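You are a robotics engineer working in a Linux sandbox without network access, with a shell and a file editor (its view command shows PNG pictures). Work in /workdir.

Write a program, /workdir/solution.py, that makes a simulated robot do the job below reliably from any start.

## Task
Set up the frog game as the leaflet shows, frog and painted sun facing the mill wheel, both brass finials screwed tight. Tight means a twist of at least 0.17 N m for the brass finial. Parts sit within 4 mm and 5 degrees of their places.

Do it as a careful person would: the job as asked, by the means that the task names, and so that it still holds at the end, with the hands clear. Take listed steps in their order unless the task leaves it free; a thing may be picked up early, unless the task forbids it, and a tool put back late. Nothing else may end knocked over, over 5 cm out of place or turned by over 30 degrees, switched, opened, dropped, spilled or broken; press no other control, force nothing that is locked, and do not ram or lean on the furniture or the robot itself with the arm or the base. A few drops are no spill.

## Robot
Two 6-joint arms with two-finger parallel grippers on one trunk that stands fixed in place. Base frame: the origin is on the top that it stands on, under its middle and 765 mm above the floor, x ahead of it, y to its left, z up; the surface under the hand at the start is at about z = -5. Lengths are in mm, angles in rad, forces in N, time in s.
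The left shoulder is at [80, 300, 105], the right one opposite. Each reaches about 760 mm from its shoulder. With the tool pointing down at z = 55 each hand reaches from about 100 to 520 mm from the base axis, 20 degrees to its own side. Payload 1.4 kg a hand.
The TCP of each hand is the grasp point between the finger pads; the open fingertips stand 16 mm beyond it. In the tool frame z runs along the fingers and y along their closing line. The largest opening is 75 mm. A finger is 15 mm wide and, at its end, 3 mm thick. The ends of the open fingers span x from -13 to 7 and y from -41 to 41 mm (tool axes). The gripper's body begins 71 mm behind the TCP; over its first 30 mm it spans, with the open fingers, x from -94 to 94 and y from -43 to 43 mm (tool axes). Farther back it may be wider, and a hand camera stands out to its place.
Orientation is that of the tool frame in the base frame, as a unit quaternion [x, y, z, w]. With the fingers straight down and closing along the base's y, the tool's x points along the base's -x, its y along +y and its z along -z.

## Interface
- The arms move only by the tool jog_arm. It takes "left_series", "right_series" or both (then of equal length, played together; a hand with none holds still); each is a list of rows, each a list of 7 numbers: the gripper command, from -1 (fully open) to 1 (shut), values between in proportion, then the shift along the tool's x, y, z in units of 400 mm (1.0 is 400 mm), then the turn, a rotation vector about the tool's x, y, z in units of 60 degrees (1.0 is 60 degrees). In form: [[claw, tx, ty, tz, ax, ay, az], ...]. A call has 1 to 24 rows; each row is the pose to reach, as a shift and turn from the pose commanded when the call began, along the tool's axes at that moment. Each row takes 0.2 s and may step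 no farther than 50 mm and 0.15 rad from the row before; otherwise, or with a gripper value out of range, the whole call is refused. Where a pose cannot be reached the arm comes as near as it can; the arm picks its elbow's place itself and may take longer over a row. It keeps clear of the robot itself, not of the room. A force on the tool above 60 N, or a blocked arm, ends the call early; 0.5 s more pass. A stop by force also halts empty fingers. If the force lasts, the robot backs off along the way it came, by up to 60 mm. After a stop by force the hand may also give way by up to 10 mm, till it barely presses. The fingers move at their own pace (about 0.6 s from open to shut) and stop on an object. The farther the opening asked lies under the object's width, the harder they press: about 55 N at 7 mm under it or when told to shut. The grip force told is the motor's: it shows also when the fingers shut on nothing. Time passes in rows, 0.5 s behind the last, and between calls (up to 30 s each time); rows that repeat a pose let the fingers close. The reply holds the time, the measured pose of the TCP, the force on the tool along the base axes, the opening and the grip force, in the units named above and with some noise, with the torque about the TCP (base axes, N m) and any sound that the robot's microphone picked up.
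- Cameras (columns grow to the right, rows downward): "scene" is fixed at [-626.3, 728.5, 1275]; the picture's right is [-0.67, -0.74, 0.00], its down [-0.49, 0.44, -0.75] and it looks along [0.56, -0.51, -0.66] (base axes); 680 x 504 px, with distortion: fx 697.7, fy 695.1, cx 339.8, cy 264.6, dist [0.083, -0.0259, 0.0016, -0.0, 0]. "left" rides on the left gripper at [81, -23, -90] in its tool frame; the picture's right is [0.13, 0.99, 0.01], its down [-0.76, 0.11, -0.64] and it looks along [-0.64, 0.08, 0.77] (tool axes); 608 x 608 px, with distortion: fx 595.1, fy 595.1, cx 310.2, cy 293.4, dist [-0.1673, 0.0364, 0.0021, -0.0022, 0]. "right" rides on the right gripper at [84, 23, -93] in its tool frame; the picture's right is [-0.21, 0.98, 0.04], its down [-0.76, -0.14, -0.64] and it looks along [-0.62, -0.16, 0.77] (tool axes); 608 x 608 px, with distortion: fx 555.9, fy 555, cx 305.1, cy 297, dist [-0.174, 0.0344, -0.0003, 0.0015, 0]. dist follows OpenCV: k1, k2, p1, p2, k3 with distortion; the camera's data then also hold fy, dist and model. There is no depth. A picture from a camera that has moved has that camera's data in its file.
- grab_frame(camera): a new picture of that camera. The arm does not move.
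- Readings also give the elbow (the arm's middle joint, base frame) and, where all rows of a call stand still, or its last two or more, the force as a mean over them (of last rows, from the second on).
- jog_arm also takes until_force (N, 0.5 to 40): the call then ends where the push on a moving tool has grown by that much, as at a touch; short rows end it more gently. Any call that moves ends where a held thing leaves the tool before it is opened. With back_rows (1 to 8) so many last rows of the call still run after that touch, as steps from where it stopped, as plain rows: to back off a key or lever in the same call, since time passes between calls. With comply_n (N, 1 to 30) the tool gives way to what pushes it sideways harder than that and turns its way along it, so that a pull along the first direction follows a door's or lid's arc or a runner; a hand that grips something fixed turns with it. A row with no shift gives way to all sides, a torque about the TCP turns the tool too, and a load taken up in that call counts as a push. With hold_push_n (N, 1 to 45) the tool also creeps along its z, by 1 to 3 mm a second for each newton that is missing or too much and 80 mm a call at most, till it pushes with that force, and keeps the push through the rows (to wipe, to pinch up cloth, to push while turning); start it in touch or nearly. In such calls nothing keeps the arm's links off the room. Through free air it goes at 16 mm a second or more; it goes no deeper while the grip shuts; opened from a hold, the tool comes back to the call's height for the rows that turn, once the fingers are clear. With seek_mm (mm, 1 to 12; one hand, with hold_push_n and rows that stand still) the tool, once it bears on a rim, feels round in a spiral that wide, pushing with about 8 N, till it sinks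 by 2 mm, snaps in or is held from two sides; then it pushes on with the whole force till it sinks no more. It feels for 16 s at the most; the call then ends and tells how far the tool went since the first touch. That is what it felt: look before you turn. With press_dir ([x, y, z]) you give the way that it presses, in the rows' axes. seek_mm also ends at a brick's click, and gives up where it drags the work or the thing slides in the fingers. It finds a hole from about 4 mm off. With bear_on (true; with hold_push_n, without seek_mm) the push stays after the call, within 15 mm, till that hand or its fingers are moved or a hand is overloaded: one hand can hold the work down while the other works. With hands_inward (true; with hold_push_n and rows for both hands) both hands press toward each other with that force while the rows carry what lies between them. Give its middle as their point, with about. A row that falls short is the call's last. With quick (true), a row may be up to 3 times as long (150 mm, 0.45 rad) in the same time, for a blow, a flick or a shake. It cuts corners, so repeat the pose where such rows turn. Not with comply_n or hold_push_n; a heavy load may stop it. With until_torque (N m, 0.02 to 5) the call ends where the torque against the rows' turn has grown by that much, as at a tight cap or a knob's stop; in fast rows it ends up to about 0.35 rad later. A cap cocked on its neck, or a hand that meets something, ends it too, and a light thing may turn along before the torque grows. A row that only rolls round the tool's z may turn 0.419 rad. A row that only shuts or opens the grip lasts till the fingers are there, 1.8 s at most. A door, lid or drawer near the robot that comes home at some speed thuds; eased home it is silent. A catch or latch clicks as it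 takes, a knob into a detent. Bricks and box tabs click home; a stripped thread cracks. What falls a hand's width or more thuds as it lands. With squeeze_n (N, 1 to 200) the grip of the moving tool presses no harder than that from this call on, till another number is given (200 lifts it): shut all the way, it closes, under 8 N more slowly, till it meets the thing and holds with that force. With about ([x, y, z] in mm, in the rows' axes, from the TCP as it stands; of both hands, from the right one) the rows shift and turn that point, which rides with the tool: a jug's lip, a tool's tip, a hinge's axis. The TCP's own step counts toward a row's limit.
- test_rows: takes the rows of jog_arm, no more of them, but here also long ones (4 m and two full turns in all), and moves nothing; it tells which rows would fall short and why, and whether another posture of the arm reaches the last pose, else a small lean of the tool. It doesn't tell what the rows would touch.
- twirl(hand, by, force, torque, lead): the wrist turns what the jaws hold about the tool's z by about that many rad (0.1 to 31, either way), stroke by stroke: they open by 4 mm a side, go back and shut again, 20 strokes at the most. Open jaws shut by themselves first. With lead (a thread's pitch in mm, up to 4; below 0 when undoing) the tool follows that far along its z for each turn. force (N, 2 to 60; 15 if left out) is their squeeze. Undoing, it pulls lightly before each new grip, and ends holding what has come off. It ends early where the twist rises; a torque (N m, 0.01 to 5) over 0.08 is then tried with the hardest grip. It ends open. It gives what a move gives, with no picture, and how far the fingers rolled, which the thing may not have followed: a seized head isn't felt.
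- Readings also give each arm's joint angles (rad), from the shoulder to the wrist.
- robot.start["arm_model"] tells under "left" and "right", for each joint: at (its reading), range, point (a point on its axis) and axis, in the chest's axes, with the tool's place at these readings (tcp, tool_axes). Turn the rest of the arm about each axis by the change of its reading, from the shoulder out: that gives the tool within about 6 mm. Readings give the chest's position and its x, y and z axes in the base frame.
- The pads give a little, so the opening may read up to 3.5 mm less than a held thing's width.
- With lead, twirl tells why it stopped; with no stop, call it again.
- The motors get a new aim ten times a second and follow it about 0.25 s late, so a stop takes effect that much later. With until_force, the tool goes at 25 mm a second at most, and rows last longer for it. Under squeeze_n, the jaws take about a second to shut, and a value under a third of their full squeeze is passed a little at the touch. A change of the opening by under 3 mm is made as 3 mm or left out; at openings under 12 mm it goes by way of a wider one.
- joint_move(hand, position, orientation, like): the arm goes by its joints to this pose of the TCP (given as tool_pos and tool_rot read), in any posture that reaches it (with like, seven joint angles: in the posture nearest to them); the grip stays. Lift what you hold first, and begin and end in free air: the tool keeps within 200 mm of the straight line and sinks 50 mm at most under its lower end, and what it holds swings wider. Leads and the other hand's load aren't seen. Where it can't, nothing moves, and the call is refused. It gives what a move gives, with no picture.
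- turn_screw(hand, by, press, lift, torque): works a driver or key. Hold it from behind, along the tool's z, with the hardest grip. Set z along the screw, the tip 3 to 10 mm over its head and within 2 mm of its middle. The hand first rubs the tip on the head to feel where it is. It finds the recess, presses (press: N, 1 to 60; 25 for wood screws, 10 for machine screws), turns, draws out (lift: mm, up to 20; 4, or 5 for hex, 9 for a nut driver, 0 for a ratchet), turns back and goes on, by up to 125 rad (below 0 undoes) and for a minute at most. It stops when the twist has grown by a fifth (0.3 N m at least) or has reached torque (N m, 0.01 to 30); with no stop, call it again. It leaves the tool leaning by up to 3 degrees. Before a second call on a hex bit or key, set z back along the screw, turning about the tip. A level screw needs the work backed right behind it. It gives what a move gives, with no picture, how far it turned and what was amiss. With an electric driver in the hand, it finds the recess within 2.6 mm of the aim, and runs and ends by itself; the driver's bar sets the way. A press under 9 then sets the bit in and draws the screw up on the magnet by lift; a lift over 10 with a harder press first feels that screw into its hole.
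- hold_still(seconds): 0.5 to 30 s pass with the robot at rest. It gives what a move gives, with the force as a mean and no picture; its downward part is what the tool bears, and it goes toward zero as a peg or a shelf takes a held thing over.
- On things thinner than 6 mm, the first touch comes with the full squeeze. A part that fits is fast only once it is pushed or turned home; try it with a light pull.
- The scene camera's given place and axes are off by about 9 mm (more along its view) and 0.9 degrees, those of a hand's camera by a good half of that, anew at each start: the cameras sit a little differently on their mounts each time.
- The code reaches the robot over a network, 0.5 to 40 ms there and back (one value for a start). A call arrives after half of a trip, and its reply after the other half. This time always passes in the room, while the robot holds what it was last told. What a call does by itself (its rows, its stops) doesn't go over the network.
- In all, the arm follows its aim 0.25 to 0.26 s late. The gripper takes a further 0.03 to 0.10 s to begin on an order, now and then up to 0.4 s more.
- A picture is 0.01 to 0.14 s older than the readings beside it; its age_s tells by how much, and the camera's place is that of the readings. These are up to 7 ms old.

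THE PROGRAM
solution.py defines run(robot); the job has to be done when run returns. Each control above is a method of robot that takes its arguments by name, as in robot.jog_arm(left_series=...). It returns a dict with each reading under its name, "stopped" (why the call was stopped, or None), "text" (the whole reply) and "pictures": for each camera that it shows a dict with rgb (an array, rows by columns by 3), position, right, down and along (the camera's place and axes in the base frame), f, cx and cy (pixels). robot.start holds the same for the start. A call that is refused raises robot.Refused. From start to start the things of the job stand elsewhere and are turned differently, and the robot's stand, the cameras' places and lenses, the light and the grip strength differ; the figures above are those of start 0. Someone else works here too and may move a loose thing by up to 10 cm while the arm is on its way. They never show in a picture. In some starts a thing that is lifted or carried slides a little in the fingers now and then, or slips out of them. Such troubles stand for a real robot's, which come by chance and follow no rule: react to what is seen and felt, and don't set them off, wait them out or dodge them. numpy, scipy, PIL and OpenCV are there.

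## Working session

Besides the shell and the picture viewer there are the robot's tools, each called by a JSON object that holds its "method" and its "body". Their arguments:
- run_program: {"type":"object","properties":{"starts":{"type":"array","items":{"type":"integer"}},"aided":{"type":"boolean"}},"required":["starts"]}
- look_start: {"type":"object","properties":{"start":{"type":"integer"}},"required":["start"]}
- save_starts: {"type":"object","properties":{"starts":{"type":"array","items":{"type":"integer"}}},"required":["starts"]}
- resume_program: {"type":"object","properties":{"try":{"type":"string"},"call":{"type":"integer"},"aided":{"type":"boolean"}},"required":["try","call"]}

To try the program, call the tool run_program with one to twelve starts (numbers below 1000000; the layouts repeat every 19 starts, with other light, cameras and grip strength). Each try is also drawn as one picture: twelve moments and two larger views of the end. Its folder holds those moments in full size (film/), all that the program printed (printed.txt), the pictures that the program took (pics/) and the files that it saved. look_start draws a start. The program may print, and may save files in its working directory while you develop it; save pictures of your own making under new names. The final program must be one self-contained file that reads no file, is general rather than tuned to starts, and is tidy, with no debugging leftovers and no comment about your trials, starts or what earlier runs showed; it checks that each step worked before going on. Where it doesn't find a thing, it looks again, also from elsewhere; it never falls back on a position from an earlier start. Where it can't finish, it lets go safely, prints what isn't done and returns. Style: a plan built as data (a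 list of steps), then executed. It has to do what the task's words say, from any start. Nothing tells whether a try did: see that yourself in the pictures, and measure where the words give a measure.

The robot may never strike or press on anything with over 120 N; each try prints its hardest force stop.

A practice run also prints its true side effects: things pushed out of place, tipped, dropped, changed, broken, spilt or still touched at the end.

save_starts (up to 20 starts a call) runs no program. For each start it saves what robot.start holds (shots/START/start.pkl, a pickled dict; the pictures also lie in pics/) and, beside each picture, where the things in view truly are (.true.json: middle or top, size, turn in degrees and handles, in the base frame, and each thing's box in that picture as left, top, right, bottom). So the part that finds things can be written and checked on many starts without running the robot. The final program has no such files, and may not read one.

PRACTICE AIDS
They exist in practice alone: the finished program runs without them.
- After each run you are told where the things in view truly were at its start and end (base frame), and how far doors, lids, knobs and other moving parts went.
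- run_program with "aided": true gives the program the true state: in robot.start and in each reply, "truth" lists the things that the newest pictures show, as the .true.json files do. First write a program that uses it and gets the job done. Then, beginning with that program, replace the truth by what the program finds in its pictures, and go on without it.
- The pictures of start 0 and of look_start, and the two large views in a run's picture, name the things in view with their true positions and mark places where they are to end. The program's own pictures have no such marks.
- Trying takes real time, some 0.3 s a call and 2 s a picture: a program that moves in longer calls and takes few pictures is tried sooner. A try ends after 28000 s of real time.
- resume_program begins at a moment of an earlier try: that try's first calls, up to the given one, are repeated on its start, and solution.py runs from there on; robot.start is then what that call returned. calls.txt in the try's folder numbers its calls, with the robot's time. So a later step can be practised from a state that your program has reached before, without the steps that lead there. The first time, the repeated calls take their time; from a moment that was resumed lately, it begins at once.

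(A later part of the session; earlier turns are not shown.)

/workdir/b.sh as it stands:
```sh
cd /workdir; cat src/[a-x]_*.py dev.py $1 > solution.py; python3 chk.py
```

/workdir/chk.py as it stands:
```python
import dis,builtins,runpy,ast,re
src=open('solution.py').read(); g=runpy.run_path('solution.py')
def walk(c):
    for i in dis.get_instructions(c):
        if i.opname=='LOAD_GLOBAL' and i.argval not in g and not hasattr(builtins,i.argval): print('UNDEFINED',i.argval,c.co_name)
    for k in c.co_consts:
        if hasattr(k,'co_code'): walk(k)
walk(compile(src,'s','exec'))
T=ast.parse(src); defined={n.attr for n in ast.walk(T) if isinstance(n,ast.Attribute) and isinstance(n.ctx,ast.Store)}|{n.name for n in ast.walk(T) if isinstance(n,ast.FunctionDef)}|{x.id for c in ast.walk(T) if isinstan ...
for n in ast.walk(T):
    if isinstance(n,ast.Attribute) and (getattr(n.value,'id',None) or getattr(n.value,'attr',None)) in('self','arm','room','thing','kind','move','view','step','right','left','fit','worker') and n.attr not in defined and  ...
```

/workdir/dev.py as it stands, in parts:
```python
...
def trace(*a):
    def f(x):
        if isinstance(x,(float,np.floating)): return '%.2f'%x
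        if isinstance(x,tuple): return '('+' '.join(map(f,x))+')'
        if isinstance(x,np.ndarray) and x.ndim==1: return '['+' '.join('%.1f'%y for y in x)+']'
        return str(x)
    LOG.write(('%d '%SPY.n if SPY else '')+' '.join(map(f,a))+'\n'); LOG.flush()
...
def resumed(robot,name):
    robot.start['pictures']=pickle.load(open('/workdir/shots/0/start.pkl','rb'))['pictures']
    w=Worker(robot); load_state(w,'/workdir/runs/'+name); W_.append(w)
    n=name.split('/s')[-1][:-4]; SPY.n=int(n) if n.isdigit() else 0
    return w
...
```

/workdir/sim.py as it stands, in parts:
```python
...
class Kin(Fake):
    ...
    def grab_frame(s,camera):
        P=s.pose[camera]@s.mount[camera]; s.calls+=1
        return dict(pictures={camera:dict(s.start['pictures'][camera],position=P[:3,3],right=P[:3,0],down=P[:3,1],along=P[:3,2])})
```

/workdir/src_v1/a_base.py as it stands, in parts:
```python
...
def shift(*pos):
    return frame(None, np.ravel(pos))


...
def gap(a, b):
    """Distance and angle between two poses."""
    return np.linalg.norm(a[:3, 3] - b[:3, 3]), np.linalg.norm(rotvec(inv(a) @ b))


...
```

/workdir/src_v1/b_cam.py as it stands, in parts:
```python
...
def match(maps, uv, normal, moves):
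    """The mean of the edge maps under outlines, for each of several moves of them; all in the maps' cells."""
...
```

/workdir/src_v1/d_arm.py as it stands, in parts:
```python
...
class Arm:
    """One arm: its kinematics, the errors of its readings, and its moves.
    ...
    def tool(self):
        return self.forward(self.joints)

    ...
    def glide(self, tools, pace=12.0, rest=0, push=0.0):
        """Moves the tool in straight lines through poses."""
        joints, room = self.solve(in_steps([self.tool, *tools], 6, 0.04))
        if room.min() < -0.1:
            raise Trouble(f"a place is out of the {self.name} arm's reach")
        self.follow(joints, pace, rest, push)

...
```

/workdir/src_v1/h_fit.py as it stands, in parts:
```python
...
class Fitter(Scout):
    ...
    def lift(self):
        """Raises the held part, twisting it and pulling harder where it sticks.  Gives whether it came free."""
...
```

```bash
cd /workdir && cat src/g_scout.py; cat dev.py ex13.py ex23.py
```

```text
# ---------------------------------------------------------------- moving and looking

STAND_BY = {"left": shift(150, 470, 260) @ tool_rot(1.1, 0.7), "right": shift(200, -290, 260) @ tool_rot(0.1, 0.7)}


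class Scout:
    """Moves the arms about the room, and finds out with their cameras where things are."""

    def __init__(self, robot):
        self.robot = robot
        self.right, self.left = self.arms = Arm(robot, "right"), Arm(robot, "left")
        self.room = Room(self.arms)
        self.cabinet = None

    # ------------------------------------------------------------ moving

    def travel(self, arm, joints):
        """Takes an arm to a row of joints.  Where it is stopped, it goes back and tries another way."""
        arm.droop, dead_ends = np.zeros(6), []
        for margin in (18.0, 7.0, 12.0, 5.0):
            path = self.room.route(arm, joints, margin, dead_ends)
            if path is not None:
                arm.follow(path, 30.0 if arm.load else 45.0, 3)
                if not arm.cut_short:
                    return
                dead_ends.append(arm.joints)
                way = np.vstack([np.linspace(a, b, 30) for a, b in zip(path, path[1:])])
                way = way[effort(way, arm.joints).argmin()::-1]
                trace('DEAD END', arm.name, arm.joints, joints)
                arm.follow(way[np.maximum.accumulate(effort(way, way[0])) < 0.5], 30.0)
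        raise Trouble(f"the {arm.name} arm finds no way")

    def travel_to(self, arm, tool):
        joints, room = arm.solve(tool)
        if room < -0.01:
            raise Trouble(f"a place is out of the {arm.name} arm's reach")
        self.travel(arm, joints)

    def visit(self, arm, options, costs):
        """Goes to the cheapest of several rows of joints that the arm finds a way to."""
        for k in np.argsort(costs)[:6]:
            try:
                self.travel(arm, options[k])
                return k
            except Trouble:
                continue
        raise Trouble(f"the {arm.name} arm finds no place to look from")

    def stand_by(self, arm):
        if gap(arm.tool, STAND_BY[arm.name])[0] > 20:
            self.travel_to(arm, STAND_BY[arm.name])

    def draw_in(self, arm):
        """Brings the hand in toward its own shoulder, level, since something may hang over it; then raises it."""
        out = (arm.tool[:3, 3] - arm.base) * [1, 1, 0]
        arm.glide([shift(190 * unit(out) - out + 8 * Z) @ arm.tool], 25.0)
        self.stand_by(arm)

    # ------------------------------------------------------------ pictures

    def picture(self, arm):
        view = arm.picture()
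        view.screens += [(solid, other.tool, 3.0) for other in self.arms if other is not arm
                         for solid in (gripper_solid(round(other.width)), other.camera_solid)]
        keep_view(view)
        return view

    def look(self, arm, point, distance, before=(), skip=(), steep=0.5):
        """Takes a picture of a point, from a side unlike those of the views `before`."""
        options, costs = [], []
        for farther, flatter, cost in ((1, 1, 0), (1.35, 1, 0.4), (1.8, 1, 1), (0.75, 1, 2), (1, 0.6, 2.5)):
            joints, sides, hidden = self.room.vantages(arm, point, distance * farther, skip, steep * flatter)
            cost += 0.3 * effort(joints, arm.joints) + 5 * hidden + 3 * stretch(joints)
            for view in before:
                cost += 3 * np.exp(-(np.linalg.norm(sides - unit(view.pose[:3, 3] - point), axis=1) / 0.7) ** 2)
            options.append(joints)
            costs.append(cost)
        self.visit(arm, np.vstack(options), np.concatenate(costs))
        return self.picture(arm)

    def survey(self, spots, distance, times=3.0):
        """Takes pictures till each of the spots has shown from several sides."""
        arm, room = self.right, self.room
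        spots = room.random.permutation(spots) + 15 * Z
        arm.grip(OPEN_WIDTH)
        options = np.array([q for spot in spots[:45] for q in room.vantages(arm, spot, distance, steep=0.6)[0][::3]])
        if not len(options):
            return []
        eyes, lens = arm.forward(options) @ arm.mount, self.picture(arm)
        sides = eyes[:, None, :3, 3] - spots
        uv = lens.pixels(-sides @ eyes[:, :3, :3])
        shown = lens.inside(uv, 40) & (sample(lens.open_map(), uv) > 0.95)
        shown &= (np.linalg.norm(sides, axis=2) < 1.4 * distance) & (unit(sides)[..., 2] > 0.5)
        sides, fresh, wanted, views = unit(sides), np.ones(shown.shape), np.full(len(spots), times), []
        while len(views) < 20:
            gains = (shown * fresh) @ wanted.clip(0) ** 1.5
            if gains.max() < min(8, len(spots) / 40):
                break
            k = self.visit(arm, options, 0.12 * effort(options, arm.joints) - np.log(gains + 1e-3))
            views.append(self.picture(arm))
            wanted -= shown[k] * fresh[k]
            fresh = np.where(shown[k], np.minimum(fresh, np.linalg.norm(sides - sides[k], axis=2) / 0.5), fresh)
        trace('survey', len(views), len(options), np.histogram(wanted, [-99, 0.5, 1.5, 2.5, 4])[0])
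        return views

    # ------------------------------------------------------------ the cabinet

    def register(self, view, rough=False):
        """Finds the cabinet in a view.  Gives whether it was found."""
        cabinet, eye = self.cabinet.pose, view.pose[:3, 3]
        seen = inv(view.pose) @ cabinet

        def bare(placed):
            points = apply(placed, CABINET_EDGES[0])
            shown = unit(eye - points)[:, 2] > 0.13
            things = [(t.kind.solid, t.pose if t.seat is None else placed @ t.seat, 0) for t in self.room.things[1:]]
            for solid, pose, _ in view.screens + things:
                shown[shown] = ~solid.hides(apply(inv(pose), points[shown]), apply(inv(pose), eye), 1.5)
            return shown

        if rough:
            fits = [fit_cabinet(view, s, (10, 6, 4, 3, 2, 2), (30.0, 0.1), bare(view.pose @ s))
                    for s in guess_cabinet(view, seen) + [seen]]
        else:
            edges, ticks = bare(cabinet), range(-14, 15, 7)
            fits = [fit_cabinet(view, seen, reaches, (2.5, 0.5 * DEG), edges)
                    for reaches in ((14, 9, 5, 3, 2, 2), (5, 3, 2))]
            _, agree, shown = max(fits, key=lambda f: f[1])
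            if agree < 0.8 * shown:
                wider = [fit_cabinet(view, shift(off) @ seen, (10, 6, 4, 3, 2, 2), (8.0, 0.6 * DEG), edges)
                         for off in block(ticks, ticks, [0])]
                fits += [fit for fit in wider if fit[1] > 1.2 * agree]
        seen, agree, shown = max(fits, key=lambda f: f[1])
        trace('    register', view.arm.name, rough, int(agree), shown, (inv(cabinet) @ view.pose @ seen)[:3, 3])
        if agree > (120 if rough else 50) and agree > (0.35 if rough else 0.5) * shown:
            view.on_cabinet = inv(seen)
        return view.on_cabinet is not None

    def find_cabinet(self):
        """Looks over the table, first where the scene camera shows green, till the cabinet's top shows."""
        arm, level = self.right, CABINET_HEIGHT - 5
        hint = green_patch(View(self.robot.start["pictures"]["scene"]), level)
        ahead = [np.array([arm.base[0] + 360, arm.base[1] + aside, level]) for aside in (0, 150, -150, 300)]
        views = []
        for point in ahead if hint is None else [hint, hint] + ahead:
            views.append(self.look(arm, point, min(380, np.linalg.norm((point - arm.base)[:2])), views[-1:]))
            middle = green_patch(views[-1], level)
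            self.cabinet = Thing(KINDS["cabinet"], shift(point if middle is None else middle))
            if self.register(views[-1], rough=True):
                seen = views[-1].pose @ inv(views[-1].on_cabinet)
                self.cabinet.pose = shift(*seen[:2, 3], level) @ turn(Z, heading(seen))
                self.room.things = [self.cabinet]
                return views[-1]
        raise Trouble("the cabinet is not to be seen")

    def views_of_cabinet(self, arm, count):
        """Pictures of the cabinet from postures as unlike each other as can be."""
        middle, views = self.cabinet.pose[:3, 3], []
        options = np.vstack([self.room.vantages(arm, middle + [dx, dy, 0], far, [self.cabinet], 0.42)[0]
                             for dx, dy, far in ((0, 0, 230), (-30, 0, 330), (0, 40 * arm.side, 420))])
        for _ in range(count):
            apart = cdist(options, [v.joints for v in views]).min(1) if views else 0
            self.visit(arm, options, 0.35 * effort(options, arm.joints) + 2 * stretch(options) - apart)
            views.append(self.picture(arm))
            self.register(views[-1], rough=True)
        sight_fingers(arm, views)
        self.stand_by(arm)
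        return views

    def calibrate(self):
        """Finds the cabinet, and learns the arms' errors from many views of it."""
        room = self.room
        for arm in self.arms:
            self.draw_in(arm)
        for _ in range(3):
            room.keep_out(np.eye(4), UNSEEN_TABLE)
            views = [self.find_cabinet()]
            room.keep_out(shift(self.cabinet.pose[:3, 3]), UNSEEN_ROUND_CABINET)
            views += self.views_of_cabinet(self.left, 9) + self.views_of_cabinet(self.right, 14)
            calibrate(self.arms, views, self.cabinet)
            views = [view for view in views if self.register(view, rough=True)]
            misses = calibrate(self.arms, views, self.cabinet)
            room.table = self.cabinet.pose[2, 3] - CABINET_HEIGHT
            trace('calibrated', len(views), np.median(misses), misses.max())
            if max(misses[0], misses[-1], 2 * np.median(misses)) < 3 and len(views) > 14:
                return
        raise Trouble("the views of the cabinet don't agree")

    def watch(self, arm, point, distance, before=(), steep=0.3):
        """Sets a hand to look at a point in the cabinet's frame, such that the cabinet is found in its view."""
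        tried = list(before)
        for farther in (1, 1, 1.3, 1.5):
            view = self.look(arm, apply(self.cabinet.pose, point), distance * farther, tried, [self.cabinet], steep)
            if self.register(view) or self.register(view, rough=True):
                return view
            tried.append(view)
            point = 0.6 * point
        raise Trouble("the cabinet is not to be seen")

    def move_cabinet(self, views, least):
        """Takes the cabinet and its fittings to where the views show it, if that is `least` mm away in all of them."""
        seen, was = [view.pose @ inv(view.on_cabinet) for view in views], self.cabinet.pose
        doubts = least + 25 * stretch(np.array([view.joints for view in views]))
        trace('  cabinet', *[gap(pose, was) for pose in seen], doubts)
        if any(np.hypot(*np.multiply(gap(pose, was), (1, 150))) < doubt for pose, doubt in zip(seen, doubts)):
            return False
        mean = np.average(seen, 0, doubts ** -2)
        self.cabinet.pose = shift(*mean[:2, 3], was[2, 3]) @ turn(Z, heading(mean))
        trace('CABINET', gap(self.cabinet.pose, was))
        for thing in self.room.things:
            if thing.seat is not None:
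                thing.pose = self.cabinet.pose @ thing.seat
        return True

    def follow_cabinet(self):
        self.stand_by(self.left)
        self.move_cabinet([self.watch(self.right, -30 * X, 330, steep=0.7)], 2.5)

    def anchor(self, view, landmark=None):
        """Places a view's camera by the cabinet, or else by a thing on it.  Gives whether either showed."""
        if view.on_cabinet is not None or self.register(view):
            moved = self.cabinet.pose @ view.on_cabinet @ inv(view.pose)
        elif landmark:
            doubt = lying_doubt(landmark.kind, landmark.pose, 2.5, 0.2)
            screens = self.room.screens(landmark.middle, [landmark])
            fit = fit_solid([view], landmark.kind.solid, landmark.pose, doubt, screens, (16, 11, 7, 4, 3, 2, 2), 0.05)
            trace('    mark', view.arm.name, fit.score, fit.shown, fit.pose[:3, 3] - landmark.pose[:3, 3])
            if fit.weight < 0.45:
                return False
            moved = landmark.pose @ inv(fit.pose)
        else:
            return False
        view.pose = moved @ view.pose
        view.screens[0] = (view.screens[0][0], moved @ view.screens[0][1], 1.0)
        return True

    # ------------------------------------------------------------ the parts

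    def take_stock(self):
        """Finds the things on the table, looking again if one is missing."""
        room, views = self.room, []
        for distance in (380, 330):
            views += self.survey(room.spots(), distance, 2.0)
            if Finder(room, views).find_fixtures():
                break
        unseen = [box for box, name in zip(UNSEEN_ROUND_CABINET[1:], ("rack", "leaflet")) if not room.of(name)]
        room.keep_out(self.cabinet.pose, UNSEEN_ROUND_CABINET[:1] + unseen)
        spots = room.spots(*[arg for board in room.of("board") for arg in (board.middle, 310)])
        for distance, least in ((310, 0.56), (260, 0.5)):
            views += self.survey(spots, distance)
            if Finder(room, views).find_parts(spots, least):
                break
        room.keep_out(self.cabinet.pose, BEHIND_CABINET + unseen)

    def seek(self, name, near):
        """Looks for a part in ever wider circles round a point."""
        self.stand_by(self.left)
        views = []
        for radius, distance, least in ((150, 280, 0.55), (330, 320, 0.52), (np.inf, 300, 0.46)):
            spots = self.room.spots(near, radius)
            views += self.survey(spots, distance)
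            thing = views and Finder(self.room, views).find_part(name, spots, least)
            if thing:
                self.room.haunts = []
                return thing
        raise Trouble(f"a {name} is not to be found")

    def examine(self, thing):
        """Finds a part's exact pose in close views from several sides."""
        kind, views, on_cabinet = thing.kind, [], self.room.level(thing.middle) > self.room.table + 30
        self.stand_by(self.left)
        if on_cabinet:
            place = inv(self.cabinet.pose) @ thing.pose
            self.follow_cabinet()
            thing.pose = self.cabinet.pose @ place
        for _ in range(3):
            views.append(self.look(self.right, thing.middle, 150 + 1.2 * kind.solid.radius, views, [thing]))
            self.right.set_width(OPEN_WIDTH)
        wobbles = [0.2 if on_cabinet and self.anchor(view) else 0.7 for view in views]
        screens, doubt = self.room.screens(thing.middle, [thing]), lying_doubt(kind, thing.pose, 3, 4)
        poses = [about(thing.middle, turn(Z, k * 4 / kind.solid.radius)) @ thing.pose for k in range(-2, 3)]
        fits = [find_solid(views, kind.solid, poses, 8, doubt, screens, wobbles),
                fit_solid(views, kind.solid, thing.pose, doubt, screens, (12, 8, 5, 3, 2, 2), wobbles)]
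        fit = judged(max(fits, key=lambda f: f.weight), kind, views, screens)
        trace(' examine', kind.name, fit.weight, fit.shown, gap(fit.pose, thing.pose), np.abs(fit.slips).max())
        keep_fit(views, kind.name, fit)
        if fit.weight < 0.4 + kind.solid.radius / 900:
            raise Lost(thing, "is not where it was")
        thing.pose = fit.pose

import pickle, time, sys, traceback
np.set_printoptions(precision=2, suppress=True, linewidth=200)
def undump(name):
    out,kw=pickle.load(open(name,'rb')); V=[]
    for d in out:
        v=View.__new__(View); v.__dict__.update(d); v.cache={}; v.arm=None; v.screens=[]; V.append(v)
    return V,kw
SEATS=[(s.part,s.seat) for s in PLAN]
LOG=sys.stdout; SPY=None; META=None
def trace(*a):
    def f(x):
        if isinstance(x,(float,np.floating)): return '%.2f'%x
        if isinstance(x,tuple): return '('+' '.join(map(f,x))+')'
        if isinstance(x,np.ndarray) and x.ndim==1: return '['+' '.join('%.1f'%y for y in x)+']'
        return str(x)
    LOG.write(('%d '%SPY.n if SPY else '')+' '.join(map(f,a))+'\n'); LOG.flush()
def slim(v):
    d={k:x for k,x in v.__dict__.items() if k not in('cache','arm','screens','rgb')}; d['hand']=v.arm.name; d['tools']=[s[1] for s in v.screens]; d['widths']=[a.width for a in (W_[0].arms if W_ else []) if a is not v.arm]; return d
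def keep(*a):
    if META: pickle.dump(a,META); META.flush()
def keep_view(v): v.n=SPY.n if SPY else 0; keep('view',v.n,slim(v))
def keep_fit(views,name,fit): keep('fit',SPY.n if SPY else 0,[slim(v) for v in views],name,fit.pose,fit.slips,fit.score,[(t.kind.name,t.pose) for t in W_[0].room.things] if W_ else [])
ARMKEYS=('held','burden','droop','offset','sag','play','stand','mount','told_mount','finger_mount','lash','claw','commanded')
W_=[]
def save_state(w,name):
    pickle.dump(dict(arms={a.name:{k:getattr(a,k) for k in ARMKEYS} for a in w.arms},things=[(t.kind.name,t.pose,t.seat) for t in w.room.things],zones=w.room.zones,table=w.room.table,home=w.taken_from,
      loads={a.name:(w.room.things.index(a.load),a.held) for a in w.arms if a.load}),open(name,'wb'))
def mark(w,tag):
    if SPY: save_state(w,'s%d.pkl'%SPY.n); trace('##',tag)
def load_state(w,name):
    s=pickle.load(open(name,'rb'))
    for a in w.arms: a.__dict__.update(s['arms'][a.name]); a.motors=None; a.note(w.robot.start)
    w.room.things=[Thing(KINDS[n],p,None if q is None else [x.seat for x in PLAN if x.part==n and np.allclose(x.seat,q,atol=2)][0]) for n,p,q in s['things']]; w.room.zones=s['zones']; w.room.table=s['table']; w.cabinet=w.room.of('cabinet')[0]; w.taken_from=s.get('home')
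    for a in w.arms:
        if a.name in s['loads']: i,h=s['loads'][a.name]; a.load,a.held=w.room.things[i],h
class Spy:
    def __init__(s,robot): s.robot=robot; s.start=robot.start; s.Refused=robot.Refused; s.n=0
    def __getattr__(s,name):
        def call(**k):
            r=getattr(s.robot,name)(**k); s.n+=1
            odd=[l[:200] for l in r['text'].split('\n') if 'reach' in l or l.strip() and not l.startswith(('left','right','time_s','chest','truth','picture','Picture'))] if name!='grab_frame' else []
            if odd or r['stopped']: trace('!',str(r['stopped'])[:90],odd if not r['stopped'] else odd[1:])
            if name=='grab_frame' and 'truth' in r: keep('truth',s.n,[{k:t.get(k) for k in('name','centre','yaw','tilt','foot_top_z')} for t in r['truth']])
            return r
        return call
def run(robot):
    global LOG,SPY,META
    robot=SPY=Spy(robot); LOG=open('log.txt','w'); META=open('meta.pkl','wb')
    try: main(robot)
    except Exception: trace(traceback.format_exc()); print(traceback.format_exc()[-100:])
def resumed(robot,name):
    robot.start['pictures']=pickle.load(open('/workdir/shots/0/start.pkl','rb'))['pictures']
    w=Worker(robot); load_state(w,'/workdir/runs/'+name); W_.append(w)
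    n=name.split('/s')[-1][:-4]; SPY.n=int(n) if n.isdigit() else 0
    return w
def fresh(robot):
    w=Worker(robot); W_.append(w); w.calibrate(); w.take_stock(); return w
def steps(w,which,go_on=False):
    for k in which:
        mark(w,'step %d %s'%(k,PLAN[k].part))
        try: w.carry_out(PLAN[k])
        except Trouble as e:
            trace('FAILED',k,e); print('FAILED',k,e)
            if not go_on: break
    else:
        if k==12:
            mark(w,'review'); u=[s.words for s in w.review(PLAN)]; trace('REVIEW',u); print('review',u)
    mark(w,'end'); w.park()
def main(robot):
    steps(fresh(robot),range(13))
def tell(w,tag,names=('fork','wheel','frog board')):
    T=SPY.grab_frame(camera='scene')['truth']
    trace('TRUTH',tag,[(t['name'][-5:],np.round(t['centre'],1).tolist(),t.get('yaw'),t.get('tilt')) for t in T if any(n in t['name'] for n in names)])
def main(robot):
    w=fresh(robot); w.carry_out(PLAN[0]); real=Fitter.lift; glide=Arm.glide
    def lift(self):
        mark(self,'gripped'); tell(w,'gripped')
        def g(a,*x,**k): glide(a,*x,**k); tell(w,'glided')
        Arm.glide=g
        try: return real(self)
        finally: Arm.glide=glide; tell(w,'lifted')
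    Fitter.lift=lift
    steps(w,[1])
```

```bash
cd /workdir && cat src/c_parts.py; sed -n 205,225p runs/065_start1014/calls.txt | cut -c1-400; ls runs/065_start1014 runs/066_start1014 | head -50
```

```text
# ---------------------------------------------------------------- the gripper

OPEN_WIDTH = 75.0
PAD = 8.0
# Sections of a finger: z, front and rear x, inner and outer face beyond half the opening.
FINGER = np.array([(14.5, 4, -5, 0, 2.1), (2, 6.6, -15.8, 0, 5), (-13, 6.3, -29.7, 0.8, 7.8),
                   (-71, 7, -82, 4.2, 32)])


@functools.cache
def gripper_solid(width):
    levels = [block((front, rear), (width / 2 + inner, width / 2 + outer), (z,))
              for z, front, rear, inner, outer in FINGER]
    fingers = [piece for pair in zip(levels, levels[1:]) for piece in mirrored(np.vstack(pair), Y)]
    return Solid(fingers + [block((-94, 7), (-68, 68), (-100, -68))], 4)


@functools.cache
def gripper_balls(width):
    """Balls (x, y, z, radius) that fill the gripper."""
    balls = []
    for z in (14, 9, 4, -2, -10, -20, -32, -46, -62):
        front, rear, inner, outer = (np.interp(-z, -FINGER[:, 0], FINGER[:, k]) for k in range(1, 5))
        r = max((outer - inner) / 2, 1.5)
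        for x in np.linspace(front - r, rear + r, int((front - rear) / max(2.4 * r, 6)) + 1):
            balls += [(x, side * (width / 2 + inner + r), z, r) for side in (-1, 1)]
    balls += [(-88, side * (width / 2 + 16), -62, 13) for side in (-1, 1)]
    balls += [(x, y, -86, 18) for x in (-76, -44, -11) for y in (-50, -17, 17, 50)]
    return np.array(balls + [(-44, 0, z, 33) for z in (-115, -145, -170)])


# ---------------------------------------------------------------- the parts

FROM_ASIDE = [side * tilt for side in (-1, 1) for tilt in range(50, 151, 20)]


def pinches(points, axis, width, ahead, tilts, cost=0.0):
    """Grips (tool pose, width, cost) that close along `axis` with the pads at the points.

    The tool points along `ahead`, tilted about the axis.
    """
    grips = []
    for point, tilt, side in itertools.product(points, tilts, (-1, 1)):
        z = apply(turn(axis, tilt * DEG), ahead)
        rot = np.c_[np.cross(side * axis, z), side * axis, z]
        grips.append((frame(rot, point - PAD * z), width, cost + abs(tilt) / 90))
    return grips


def end_to_end(low, high):
    """Grips by both ends, for a part that lies where there is no room beside it."""
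    return [(spin @ tool, width, cost) for spin in turns(Z, 24)
            for tool, width, cost in pinches([(-2, 0, (low + high) / 2)], Z, high - low, X, [0], 1.5)]


def turns(axis, count):
    return [turn(axis, 2 * np.pi * k / count) for k in range(count)]


class Kind:
    """A kind of part, in a frame in which it stands upright on its seat at z = 0.

    `groups` are lists of convex pieces, and each group gets one box for keeping clear of it.
    `twins` are the turns that leave it alike, `downs` the ways in which it may lie, `leans` those in
    which it may lean on something, and `depth` is how far it goes into its seat.  `tint` gives
    its green and blue as shares of its red, and how far they may be off.
    """

    def __init__(self, name, groups, grips=(), twins=(np.eye(4),), downs=(-Z,), depth=0.0, step=2.0, leans=(),
                 tint=(1, 1, 9)):
        self.name, self.twins, self.depth, self.tint = name, twins, depth, tint
        self.stable, self.rise = len(downs), min(depth, 28) + 10
        self.solid = Solid([piece for group in groups for piece in group], step)
        self.small = self.solid.radius < 80
        self.bounds = np.array([(np.vstack(g).min(0), np.vstack(g).max(0)) for g in groups])
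        faces = ConvexHull(self.solid.corners).equations[:, :3]
        self.rests = [self.resting(down) for down in [*faces[np.argmax(downs @ faces.T, 1)], *leans]]
        self.core = np.vstack([(piece + piece.mean(0)) / 2 for piece in self.solid.pieces])
        grips = [g for g in grips if self.admits(g[0], g[1] + 6)]
        self.grips, self.widths, self.costs = (np.array([g[k] for g in grips]) for k in range(3))
        spots = self.solid.points[np.unique((self.solid.points // (3 * step)), axis=0, return_index=True)[1]]
        self.balls = np.c_[spots, np.zeros(len(spots))]

    def resting(self, down):
        """Its pose on the ground at the origin, with one of its sides down."""
        level = frame(Rotation.align_vectors([-Z], [down])[0].as_matrix())
        return shift(*-apply(level, self.solid.middle)[:2], (self.solid.corners @ unit(down)).max()) @ level

    def tumbles(self):
        """All the other ways in which it could lie after a fall, propped up by something."""
        downs, twins = [-rest[2, :3] for rest in self.rests], np.array(self.twins)[:, :3, :3]
        for down in unit(block(*[range(-7, 8, 2)] * 3)):
            if np.max(downs @ twins @ down) < np.cos(17 * DEG):
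                downs.append(down)
        return [self.resting(down) for down in downs[len(self.rests):]]

    def admits(self, tool, width):
        """Whether the gripper, this far open, can come to a pose along its fingers."""
        balls = gripper_balls(width)
        centres = apply(tool, balls[:, :3] - block([0], [0], (0, 8, 18, 30))[:, None])
        near = np.linalg.norm(centres - self.solid.middle, axis=2) < self.solid.radius + balls[:, 3]
        return (self.solid.distance(centres[near]) > balls[near.nonzero()[1], 3] - 0.5).all()


def frog_kind():
    body = [egg((2.8, 0, 22.3), (24.2, 16.9, 13.9), 0.44), *mirrored(egg((12, 15.7, 13.6), (15.1, 6.7, 12), -0.1), Y),
            *mirrored(egg((-18.9, 14.7, 11.5), (7, 6.3, 2.7)), Y)]
    head = [egg((-12.8, 0, 41.4), (17.5, 16.2, 5.9), 0.59), egg((-16.5, 0, 27), (17, 16.2, 3.5), -0.1),
            *mirrored(egg((-8.8, 9, 47.2), (4.1,) * 3), Y)]
    tilts, steep = range(-60, 61, 10), [*range(-160, -60, 10), *range(70, 161, 10)]
    grips = (pinches([(x, 0, z) for x in (-4, 2) for z in (7, 10)], Y, 44, -Z, tilts)
             + pinches([5 * Z], Y, 44, -Z, steep) + pinches([(-14, 0, 5)], Y, 44, X, range(-30, 31, 5), 1.0)
             + pinches([7 * Z, 10 * Z], X, 55, -Z, tilts, 0.6) + pinches([5 * Z], X, 55, -Z, steep, 0.6))
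    plinth, peg = tiers((27.6, 22.6, 0), (27.6, 22.6, 8.9)), tiers((11.7, 7.7, 0), (11.7, 7.7, -12), (10.2, 6.2, -14))
    downs = [-Z, *mirrored(unit(0.7 * X - Z), X), *mirrored(unit(0.8 * Y - Z), Y), *mirrored(unit(Y + 0.2 * Z), Y),
             *mirrored(unit(0.54 * Y + 0.23 * Z - X), Y), unit(X + 1.1 * Z), -X]
    return Kind("frog", [[plinth], body, head, [peg]], grips, downs=downs, depth=14, tint=(0.69, 0.2, 0.16))


def fork_kind():
    prong = slab([(2.7, 23), (8, 23), (8, 36), (4.9, 36), (2.7, 31.7)], -5.8, 5.8)
    grips = end_to_end(-14, 36)
    for axis, width in ((Y, 12), (X, 16)):
        shallow = [z * Z + off * np.cross(axis, Z) for z in (5, 16, 27) for off in (-2, 2)]
        grips += (pinches([14 * Z, 20 * Z], axis, width, -Z, range(-70, 71, 10))
                  + pinches(shallow, axis, width, -Z, FROM_ASIDE, 0.6))
    return Kind("fork", [[tiers((8, 5.8, 0), (8, 5.8, 23)), *mirrored(prong, X)],
                         [tiers((4.8, 3.8, 0), (4.8, 3.8, -12), (3.8, 2.8, -14))]], grips,
                turns(Z, 2), [-Z, unit(X - 0.05 * Z), unit(Y - 0.05 * Z)], 14, 1.5,
                [side + up * Z for side in (X, Y) for up in (-3, -0.4, 0.3)], (0.6, 0.1, 0.17))


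def wheel_kind():
    discs = [apply(turn(X, np.pi / 2), d) for d in mirrored(lathe((16, 16), (16, 18)), Z)]
    axle = apply(turn(X, np.pi / 2), lathe((1.9, -35), (1.9, 35), sides=8))
    grips = (pinches([(0, 0, -4)], X, 31, -Z, range(-40, 41, 10))
             + pinches([(0, 0, 12)], Y, 36, -Z, [0], 1.0))
    grips = [(spin @ tool, width, cost) for spin in turns(Y, 18) for tool, width, cost in grips]
    return Kind("wheel", [discs + [apply(turn(X, np.pi / 2), lathe((14.5, -16), (14.5, 16)))], [axle]], grips,
                turns(Y, 18), depth=13, leans=[0.2 * Y - Z], tint=(0.34, 0.22, 0.18))


def bridge_kind():
    ring = [[(r * np.cos(a), 8 + r * np.sin(a)) for r in (20.2, 29)] for a in np.linspace(0, np.pi, 13)]
    arch = [slab(a + b, -7.9, 7.9) for a, b in zip(ring, ring[1:])]
    legs = mirrored(block((20.2, 29), (-7.9, 7.9), (0, 8)), X)
    pins = mirrored(lathe((2.9, 0), (2.9, -9.7), (1.7, -12), sides=10) + 24 * X, X)
    tilts = range(-130, 131, 10)
    grips = (pinches([(0, 0, 31)], Y, 16, -Z, range(-60, 61, 10))
             + pinches([(0, y, z) for y in (-2, 0, 2) for z in (7, 10)], X, 58, -Z, tilts, 0.2))
    for a in np.arange(15, 166, 25) * DEG:
        out = np.array([np.cos(a), 0, np.sin(a)])
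        for side in (-1, 1):
            grips += pinches([8 * Z + 24.5 * out - 1.5 * side * Y], out, 11, side * Y, range(-40, 41, 10), 0.8)
    return Kind("bridge", [arch[:3] + legs[:1], arch[3:9], arch[9:] + legs[1:], pins[:1], pins[1:]], grips,
                turns(Z, 2), [Y], 12, leans=[-Z, Y - 0.45 * Z, Y + 0.3 * Z, *mirrored(Y + 0.3 * X, X)],
                tint=(0.86, 0.75, 0.33))


POST_HEIGHT, STUD = 100.0, 9.0


def post_kind():
    pillar = np.vstack([block((3.3, 13), (3.3, 13), (0, POST_HEIGHT - 4)),
                        block((4.8, 11.7), (4.8, 11.7), (POST_HEIGHT,))])
    body = [tiers((7.1, 7.1, 0), (7.1, 7.1, POST_HEIGHT)), *[apply(t, pillar) for t in turns(Z, 4)]]
    grips = [(t @ tool, width, cost) for t in turns(Z, 2)[:1] + turns(Z, 4)[1:2]
             for tool, width, cost in pinches([(0, 0, z) for z in (72, 84)], Y, 26, -Z, range(-70, 71, 10))
             + pinches([(0, 0, z) for z in (15, 50, 85)], Y, 26, -Z, FROM_ASIDE, 1.5)]
    return Kind("post", [body, [lathe((2.8, POST_HEIGHT), (2.8, POST_HEIGHT + STUD), sides=10)],
                         [tiers((7.7, 7.7, 0), (7.7, 7.7, -25), (6, 6, -28))]], grips, turns(Z, 4), [-Z, Y], 28, 4,
                tint=(0.64, 0.32, 0.2))


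SUN, PANEL_GRIP = 66.0 * Z, 112.0


def panel_kind():
    a = np.linspace(0, np.pi, 17)
    arch = slab(np.c_[90 * np.cos(a), 95 + 30 * np.sin(a)], -3, 3)
    return Kind("panel", [[block((-117.3, 117.3), (-3, 3), (0, 95))], [arch]],
                pinches([PANEL_GRIP * Z], Y, 6, -Z, range(-60, 61, 5)), depth=POST_HEIGHT, step=6)


def fence_kind():
    outline = [(-29.6, 0), (132.3, 0), (132.3, 95), (105.3, 95), (-29.6, 39.5)]
    points = [(x, 0, 39.5 + 0.411 * (x + 29.6) - 15) for x in (35, 50, 65, 80, 95)]
    return Kind("fence", [[slab(outline, -3, 3)], [tiers((15.3, 3, 0), (15.3, 3, -9.5), (13.8, 1.8, -12))]],
                [g for p in points for g in pinches([p], Y, 6, -Z, range(-70, 71, 10), abs(p[0] - 62) / 60)],
                depth=POST_HEIGHT, step=5)


def finial_kind():
    knob = lathe((12.4, 14), (12.4, 26.5), (10.8, 29.2), (6.2, 31.2), (0.5, 32))
    grips = (pinches([21 * Z], Y, 25, -Z, [-46, -43, 43, 46, *range(-130, 131, 10)])
             + pinches([1.5 * Z], Y, 30, Z, range(-100, 101, 20), 1.0))
    grips = [(t @ tool, width, cost) for t in turns(Z, 36)[:18] for tool, width, cost in grips]
    foot, neck = lathe((15, 0), (15, 3)), lathe((7.5, 3), (7.5, 14), sides=16)
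    return Kind("finial", [[foot, neck, knob]], grips + end_to_end(0, 32),
                turns(Z, 36), [-Z, unit(X + 0.1 * Z)], STUD, leans=[0.35 * X - Z], tint=(0.7, 0.18, 0.17))


def board_kind(name, holders):
    """A board with holders (x, y, half length, half width, height) on it."""
    return Kind(name, [[block((-165, 165), (-125, 125), (-8, 0))]]
                + [[block((x - a, x + a), (y - b, y + b), (0, h))] for x, y, a, b, h in holders], step=4)


def leaflet_kind():
    kind = Kind("leaflet", [[block((0, 3), (-210, 210), (0, 300))]], step=12)
    kind.rests = [shift(-73, 0, 1) @ turn(Y, 29 * DEG)]
    return kind


KINDS = {kind.name: kind for kind in (
    frog_kind(), fork_kind(), wheel_kind(), bridge_kind(), post_kind(), panel_kind(), fence_kind(), finial_kind(),
    Kind("cabinet", [[tiers((*CABINET_HALF, -CABINET_HEIGHT), (*CABINET_HALF, 0))]], step=10), leaflet_kind(),
    board_kind("board", [(-100, 60, 26, 22, 15.5), (-110, -60, 11, 32, 13.5), (-40, -60, 11, 32, 13.5),
                         (10, 90, 12, 12, 15.5), (10, 30, 12, 12, 15.5),
                         (50, -33, 12, 4, 24.5), (50, -87, 12, 4, 24.5)]),
    board_kind("rack", [(-70, -90, 18, 18, 30), (70, -90, 18, 18, 30)]))}
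FORK_HOLDERS = np.array([(10, 90, 15.5), (10, 30, 15.5)])
RACK_PLACES = [("post", shift(-70, -90, 30)), ("post", shift(70, -90, 30)), ("fence", shift(-51.5, -30, 15)),
               ("fence", shift(-51.5, 30, 15)), ("panel", shift(0, 90, 7))]
LADEN_RACK = Kind("rack", [KINDS["rack"].solid.pieces] + [[apply(place, piece) for piece in KINDS[name].solid.pieces]
                                                          for name, place in RACK_PLACES], step=8)
205 463.7 s jog_arm
206 463.7 s grab_frame
207 468.3 s jog_arm
208 472.8 s jog_arm
209 474.1 s jog_arm
210 474.2 s grab_frame
211 479.3 s jog_arm
212 481.9 s jog_arm
213 481.9 s grab_frame
214 483.9 s jog_arm
215 484.9 s jog_arm
216 486.6 s jog_arm
217 491.1 s jog_arm
218 492.4 s jog_arm
219 495.0 s jog_arm
220 498.4 s jog_arm
221 503.6 s jog_arm
222 505.4 s jog_arm
223 505.4 s grab_frame
224 510.1 s jog_arm
225 513.8 s jog_arm
runs/065_start1014:
calls.txt
film
film.png
pics
printed.txt
solution.py

runs/066_start1014:
calls.txt
film
film.png
log.txt
meta.pkl
pics
printed.txt
s180.pkl
s219.pkl
s236.pkl
s241.pkl
s275.pkl
solution.py
```

```bash
cd /workdir && grep -n "take\|shut\|lift\|TRUTH\|move\|weight" runs/066_start1014/log.txt | cut -c1-420 | tail -12
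cat > ex24.py <<'E'
def tell(w,tag,names=('fork','wheel','frog board')):
    T=SPY.grab_frame(camera='scene')['truth']
    trace('TRUTH',tag,[(t['name'][-5:],np.round(t['centre'],1).tolist(),t.get('yaw'),t.get('tilt')) for t in T if any(n in t['name'] for n in names)])
def main(robot):
    w=resumed(robot,'066_start1014/s236.pkl'); arm=w.right
    trace('cmd-read',gap(arm.commanded,arm.read),arm.commanded[:3,3]-arm.read[:3,3],arm.width)
    if gap(arm.commanded,arm.read)[0]>6: arm.commanded=arm.read
    tell(w,'gripped'); t0=arm.tool
    for h in (4,8,12,16,20,24):
        arm.glide([shift(0,0,h)@t0],8.0,2)
        trace('h',h,arm.tool[:3,3]-t0[:3,3]-h*Z,arm.width)
        tell(w,'h')
E
sh b.sh ex24.py
```

```text
73:176   shut 45.40 [-0.2 -0.4 -0.8]
74:177   lift 0 [-3.0 2.8 -7.9]
75:179   lift 0.50 [-2.1 2.7 -5.2]
76:180   weight 2.00 45.40
111:230  move 0 0.52 0 the right mill fork
112:234  take fork 12 0.82 131.44 [0.9 -1.1 0.2]
113:236   shut 11.50 [0.2 0.1 -1.0]
115:237 TRUTH gripped [(' fork', [391.0, -382.0, 31.0], -95.0, 0), (' fork', [396.0, -441.0, 31.0], -95.0, 0), ('wheel', [504.0, -573.0, 21.0], 165.0, 11), ('board', [388.0, -472.0, 13.0], -86.0, 0)]
116:239 TRUTH glided [(' fork', [391.0, -382.0, 53.0], -95.0, 0), (' fork', [396.0, -441.0, 31.0], -95.0, 0), ('wheel', [504.0, -573.0, 21.0], 165.0, 11), ('board', [388.0, -472.0, 13.0], -86.0, 0)]
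117:239   lift 0 [-0.2 -0.1 -2.3]
118:240   weight 0.46 11.50
119:241 TRUTH lifted [(' fork', [390.0, -381.0, 51.0], -95.0, 1), (' fork', [396.0, -441.0, 31.0], -95.0, 0), ('wheel', [504.0, -573.0, 21.0], 165.0, 11), ('board', [388.0, -472.0, 13.0], -86.0, 0)]
ATTR? min 1383
ATTR? min 1016
ATTR? clip 1384
```

{"method": "resume_program", "body": {"try": "065_start1014", "call": 215, "aided": true}}

```text
start 1014: the program ran to its end; ended at 492 s after 13 calls; force stops 0; side effects: sp fork0 is still touched; picture: runs/067_start1014/film.png
truly, at the start (base frame, mm): frog game cabinet middle [451.0, -186.0, 27.0], turned -86.0 degrees; grooved post middle [274.0, 9.0, 75.0], turned 96.0 degrees; side fence middle [330.0, 136.0, 61.0], turned -84.0 degrees; mill fork middle [391.0, -381.0, 31.0], turned -95.0 degrees; arched bridge middle [253.0, -611.0, 13.0], turned -159.0 degrees; grooved post middle [414.0, 25.0, 75.0], turned 2.0 degrees; side fence middle [337.0, 77.0, 61.0], turned -84.0 degrees; mill fork middle [396.0, -441.0, 31.0], turned -95.0 degrees; arched bridge middle [405.0, -496.0, 13.0], turned -85.0 degrees; sun panel middle [324.0, 196.0, 74.0], turned -174.0 degrees; mill wheel middle [505.0, -570.0, 21.0], turned 165.0 degrees; brass frog middle [343.0, -593.0, 39.0], turned -127.0 degrees; brass finial middle [541.0, -477.0, 21.0], turned 175.0 degrees; brass finial middle [532.0, -417.0, 21.0], turned -178.0 degrees; unsealed sauce bottle middle [581.0, 368.0, 104.0], turned -12.0 degrees; fence board middle [334.0, 106.0, 16.0], turned -84.0 degrees
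truly, at the end (base frame, mm): frog game cabinet middle [451.0, -186.0, 27.0], turned -86.0 degrees; grooved post middle [274.0, 9.0, 75.0], turned 96.0 degrees; side fence middle [330.0, 136.0, 61.0], turned -84.0 degrees; mill fork middle [389.0, -380.0, 54.0], turned -95.0 degrees; arched bridge middle [251.0, -609.0, 13.0], turned -159.0 degrees; grooved post middle [414.0, 25.0, 75.0], turned 2.0 degrees; side fence middle [337.0, 77.0, 61.0], turned -84.0 degrees; mill fork middle [393.0, -440.0, 31.0], turned -95.0 degrees; arched bridge middle [403.0, -495.0, 13.0], turned -85.0 degrees; sun panel middle [324.0, 196.0, 74.0], turned -174.0 degrees; mill wheel middle [502.0, -572.0, 21.0], turned 165.0 degrees; brass frog middle [448.0, -186.0, 78.0], turned -86.0 degrees; brass finial middle [539.0, -476.0, 21.0], turned 175.0 degrees; brass finial middle [530.0, -415.0, 21.0], turned -178.0 degrees; frog board middle [386.0, -471.0, 13.0], turned -86.0 degrees; capper bell middle [343.0, 497.0, 262.0], slid to -0.0 (shut 0.0, open 20.0)
truly, parts that move: capper bell slides from 0 (shut) to 20 (open) mm: -0 at the start, -0 to -0 on the way, -0 at the end
```

```bash
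cd /workdir; cut -c1-300 runs/067_start1014/log.txt
```

```text
236 cmd-read (2.29 0.01) [0.3 -0.3 -2.3] 11.50
237 TRUTH gripped [(' fork', [396.0, -441.0, 31.0], -95.0, 0), ('wheel', [504.0, -573.0, 21.0], 165.0, 11), ('board', [388.0, -472.0, 13.0], -86.0, 0)]
238 h 4 [-1.2 0.5 -4.3] 11.50
239 TRUTH h [(' fork', [394.0, -441.0, 31.0], -95.0, 0), ('wheel', [503.0, -573.0, 21.0], 165.0, 11), ('board', [387.0, -471.0, 13.0], -86.0, 0)]
240 h 8 [-1.6 0.8 -4.5] 11.50
241 TRUTH h [(' fork', [393.0, -440.0, 31.0], -95.0, 0), ('wheel', [502.0, -572.0, 21.0], 165.0, 11), ('board', [386.0, -471.0, 13.0], -86.0, 0)]
242 h 12 [-1.6 0.5 -5.4] 11.50
243 TRUTH h [(' fork', [393.0, -440.0, 31.0], -95.0, 0), ('wheel', [502.0, -572.0, 21.0], 165.0, 11), ('board', [386.0, -471.0, 13.0], -86.0, 0)]
244 h 16 [-1.0 0.6 -1.0] 11.50
245 TRUTH h [(' fork', [393.0, -440.0, 31.0], -95.0, 0), ('wheel', [502.0, -572.0, 21.0], 165.0, 11), ('board', [386.0, -471.0, 13.0], -86.0, 0)]
246 h 20 [-1.0 0.5 -1.9] 11.50
247 TRUTH h [(' fork', [393.0, -440.0, 31.0], -95.0, 0), ('wheel', [502.0, -572.0, 21.0], 165.0, 11), ('board', [386.0, -471.0, 13.0], -86.0, 0)]
248 h 24 [-1.9 0.7 -1.7] 11.50
249 TRUTH h [(' fork', [393.0, -440.0, 31.0], -95.0, 0), ('wheel', [502.0, -572.0, 21.0], 165.0, 11), ('board', [386.0, -471.0, 13.0], -86.0, 0)]
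```

```bash
cd /workdir && cat > ex24.py <<'E'
def tell(w,tag,names=('fork','wheel','frog board')):
    T=SPY.grab_frame(camera='scene')['truth']+SPY.grab_frame(camera='right')['truth'][:0]
    trace('TRUTH',tag,[(t['name'][-5:],np.round(t['centre'],1).tolist(),t.get('yaw'),t.get('tilt')) for t in T if any(n in t['name'] for n in names)])
def main(robot):
    w=resumed(robot,'066_start1014/s236.pkl'); arm=w.right; glide=Arm.glide
    tell(w,'gripped')
    def g(a,*x,**k): glide(a,*x,**k); tell(w,'glided')
    Arm.glide=g
    w.lift()
    for k in range(2): robot.hold_still(seconds=1.0); tell(w,'after')
E
sh b.sh ex24.py
```

```text
ATTR? min 1383
ATTR? min 1016
ATTR? clip 1384
```

{"method": "resume_program", "body": {"try": "065_start1014", "call": 215, "aided": true}}

```text
start 1014: the program ran to its end; ended at 498 s after 16 calls; force stops 0; side effects: sp wheel on the floor; sp fork0 is still touched; picture: runs/068_start1014/film.png
truly, at the start (base frame, mm): frog game cabinet middle [451.0, -186.0, 27.0], turned -86.0 degrees; grooved post middle [274.0, 9.0, 75.0], turned 96.0 degrees; side fence middle [330.0, 136.0, 61.0], turned -84.0 degrees; mill fork middle [391.0, -381.0, 31.0], turned -95.0 degrees; arched bridge middle [253.0, -611.0, 13.0], turned -159.0 degrees; grooved post middle [414.0, 25.0, 75.0], turned 2.0 degrees; side fence middle [337.0, 77.0, 61.0], turned -84.0 degrees; mill fork middle [396.0, -441.0, 31.0], turned -95.0 degrees; arched bridge middle [405.0, -496.0, 13.0], turned -85.0 degrees; sun panel middle [324.0, 196.0, 74.0], turned -174.0 degrees; mill wheel middle [505.0, -570.0, 21.0], turned 165.0 degrees; brass frog middle [343.0, -593.0, 39.0], turned -127.0 degrees; brass finial middle [541.0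, -477.0, 21.0], turned 175.0 degrees; brass finial middle [532.0, -417.0, 21.0], turned -178.0 degrees; unsealed sauce bottle middle [581.0, 368.0, 104.0], turned -12.0 degrees; fence board middle [334.0, 106.0, 16.0], turned -84.0 degrees
truly, at the end (base frame, mm): frog game cabinet middle [451.0, -186.0, 27.0], turned -86.0 degrees; grooved post middle [274.0, 9.0, 75.0], turned 96.0 degrees; side fence middle [330.0, 136.0, 61.0], turned -84.0 degrees; mill fork middle [392.0, -378.0, 55.0], turned -95.0 degrees; arched bridge middle [238.0, -599.0, 13.0], turned -162.0 degrees; grooved post middle [414.0, 25.0, 75.0], turned 2.0 degrees; side fence middle [337.0, 77.0, 61.0], turned -84.0 degrees; mill fork middle [387.0, -435.0, 31.0], turned -94.0 degrees; arched bridge middle [394.0, -490.0, 13.0], turned -87.0 degrees; sun panel middle [324.0, 196.0, 74.0], turned -174.0 degrees; brass frog middle [448.0, -186.0, 78.0], turned -86.0 degrees; brass finial middle [531.0, -476.0, 21.0], turned 173.0 degrees; brass finial middle [524.0, -415.0, 21.0], turned 180.0 degrees; frog board middle [378.0, -465.0, 13.0], turned -88.0 degrees; capper bell middle [343.0, 497.0, 262.0], slid to -0.0 (shut 0.0, open 20.0); crown capper middle [342.0, 512.0, 181.0], turned 4.0 degrees
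truly, parts that move: capper bell slides from 0 (shut) to 20 (open) mm: -0 at the start, -0 to -0 on the way, -0 at the end
```

```bash
cd /workdir; cut -c1-300 runs/068_start1014/log.txt
```

```text
238 TRUTH gripped [(' fork', [391.0, -381.0, 31.0], -95.0, 0), (' fork', [396.0, -441.0, 31.0], -95.0, 0), ('wheel', [504.0, -573.0, 21.0], 165.0, 11), ('board', [388.0, -472.0, 13.0], -86.0, 0)]
241 TRUTH glided [(' fork', [385.0, -376.0, 44.0], -94.0, 3), (' fork', [387.0, -436.0, 40.0], -97.0, 3), ('wheel', [469.0, -702.0, 12.0], 172.0, 113), ('board', [378.0, -465.0, 20.0], -88.0, 3)]
241   lift 0 [-5.8 3.5 -11.1]
242 ! None ['heard: thud, thud']
245 TRUTH glided [(' fork', [391.0, -380.0, 56.0], -95.0, 0), (' fork', [387.0, -435.0, 31.0], -94.0, 0), ('board', [378.0, -465.0, 13.0], -88.0, 0)]
245   lift 0.50 [0.1 0.9 -0.2]
246   weight 0.85 11.50
249 TRUTH after [(' fork', [392.0, -378.0, 55.0], -95.0, 1), (' fork', [387.0, -435.0, 31.0], -94.0, 0), ('board', [378.0, -465.0, 13.0], -88.0, 0)]
252 TRUTH after [(' fork', [392.0, -378.0, 55.0], -95.0, 1), (' fork', [387.0, -435.0, 31.0], -94.0, 0), ('board', [378.0, -465.0, 13.0], -88.0, 0)]
```

```bash
cd /workdir && cat > t92.py <<'E'
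import glob,re,collections
import numpy as np
R=collections.defaultdict(list)
for f in sorted(glob.glob('runs/0[3-6]*/log.txt')):
    name=None; cur=None
    for l in open(f):
        m=re.match(r'\d+ +take (\w+) (\d+)',l)
        if m: name=m.group(1); cur=[f.split('/')[1],m.group(2)]; continue
        m=re.match(r'\d+ +lift (\S+) \[(.*)\]',l)
        if m and cur is not None: cur.append(float(m.group(2).split()[2]))
        m=re.match(r'\d+ +weight (\S+)',l)
        if m and cur is not None: R[name].append((cur,float(m.group(1)))); cur=None
for n in R:
    w=np.array([x[1] for x in R[n]]); l=np.array([x[0][2] for x in R[n] if len(x[0])>2])
    print(n,len(w),'weight',np.percentile(w,[0,10,50,90,100]).round(2),'lag',np.percentile(l,[0,10,50,90,100]).round(1))
for x in sorted(R['frog'],key=lambda x:x[0][2])[:14]: print(x)
E
python3 t92.py; cat lib.py | head -60
```

```text
frog 141 weight [0.2  1.35 2.47 4.43 6.46] lag [-22.1 -10.3  -4.6  -2.2  -0.6]
fork 175 weight [0.   0.23 0.59 1.09 3.44] lag [-8.2 -4.1 -2.4 -1.4  0.5]
wheel 94 weight [0.   0.   0.33 0.76 1.05] lag [-9.9 -4.8 -1.9 -0.1  2.1]
bridge 251 weight [0.   0.04 0.38 0.81 1.63] lag [-5.6 -3.3 -1.5 -0.3  2.1]
post 138 weight [0.   0.19 0.42 0.69 1.05] lag [-14.6  -4.6  -2.1  -0.5   0.4]
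panel 64 weight [0.05 0.51 0.88 1.22 1.85] lag [-17.4  -7.2  -3.7  -1.4  -0.5]
fence 105 weight [0.   0.18 0.49 0.78 1.93] lag [-5.3 -3.6 -1.5  0.3  1.6]
finial 114 weight [0.   0.43 0.86 1.25 1.63] lag [-11.3  -7.3  -4.3  -1.2   0.3]
import glob
exec(''.join(open(f).read() for f in sorted(glob.glob('/workdir/src/[a-x]_*.py')))+open('/workdir/dev.py').read())
class Fake:
    def __init__(s,n): s.start=pickle.load(open(f'/workdir/shots/{n}/start.pkl','rb'))
def survey_of(s):
    w=Worker(Fake(s)); load_state(w,f'/workdir/sv/n{s}.pkl'); V,_=undump(f'/workdir/sv/{s}.pkl'); R=w.right
    for v in V: v.arm=R; v.pose=R.forward(R.true_joints(v.joints,v.lash))@R.mount; v.screens=[(gripper_solid(round(v.width)),v.pose@inv(R.mount),1.0)]
    T={}
    for n,L in pickle.load(open(f'/workdir/sv/t{s}.pkl','rb')):
        for t in L:
            k='rack' if t['name']=='fence board' else t['name'].split()[-1]
            if all(np.linalg.norm(np.subtract(x['centre'],t['centre']))>6 for x in T.setdefault(k,[])): T[k].append(t)
    c=T['cabinet'][0]; W=w.cabinet.pose@inv(shift(*c['centre'][:2],c['foot_top_z'][1])@turn(Z,(c['yaw']+90)*DEG))
    return w,V,T,W
def upright(v,size):
    up=(inv(v.pose)[:3,:3]@Z)[:2]; k=int(round(np.arctan2(up[0],-up[1])/(np.pi/2)))%4
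    return cv2.resize(np.rot90(v.rgb[...,::-1],k).copy(),(size,size),interpolation=cv2.INTER_AREA)
def room_of(s):
    w=Worker(Fake(s)); load_state(w,f'/workdir/sv/d{s}.pkl'); w.room.keep_out(w.cabinet.pose,BEHIND_CABINET)
    for a in w.arms: a.motors=a.motor_joints(a.solve(STAND_BY[a.name])[0],0)
    return wTraceback (most recent call last):
  File "/workdir/t92.py", line 16, in <module>
    for x in sorted(R['frog'],key=lambda x:x[0][2])[:14]: print(x)
             ~~~~~~^^^^^^^^^^^^^^^^^^^^^^^^^^^^^^^^
  File "/workdir/t92.py", line 16, in <lambda>
    for x in sorted(R['frog'],key=lambda x:x[0][2])[:14]: print(x)
                                           ~~~~^^^
IndexError: list index out of range
```

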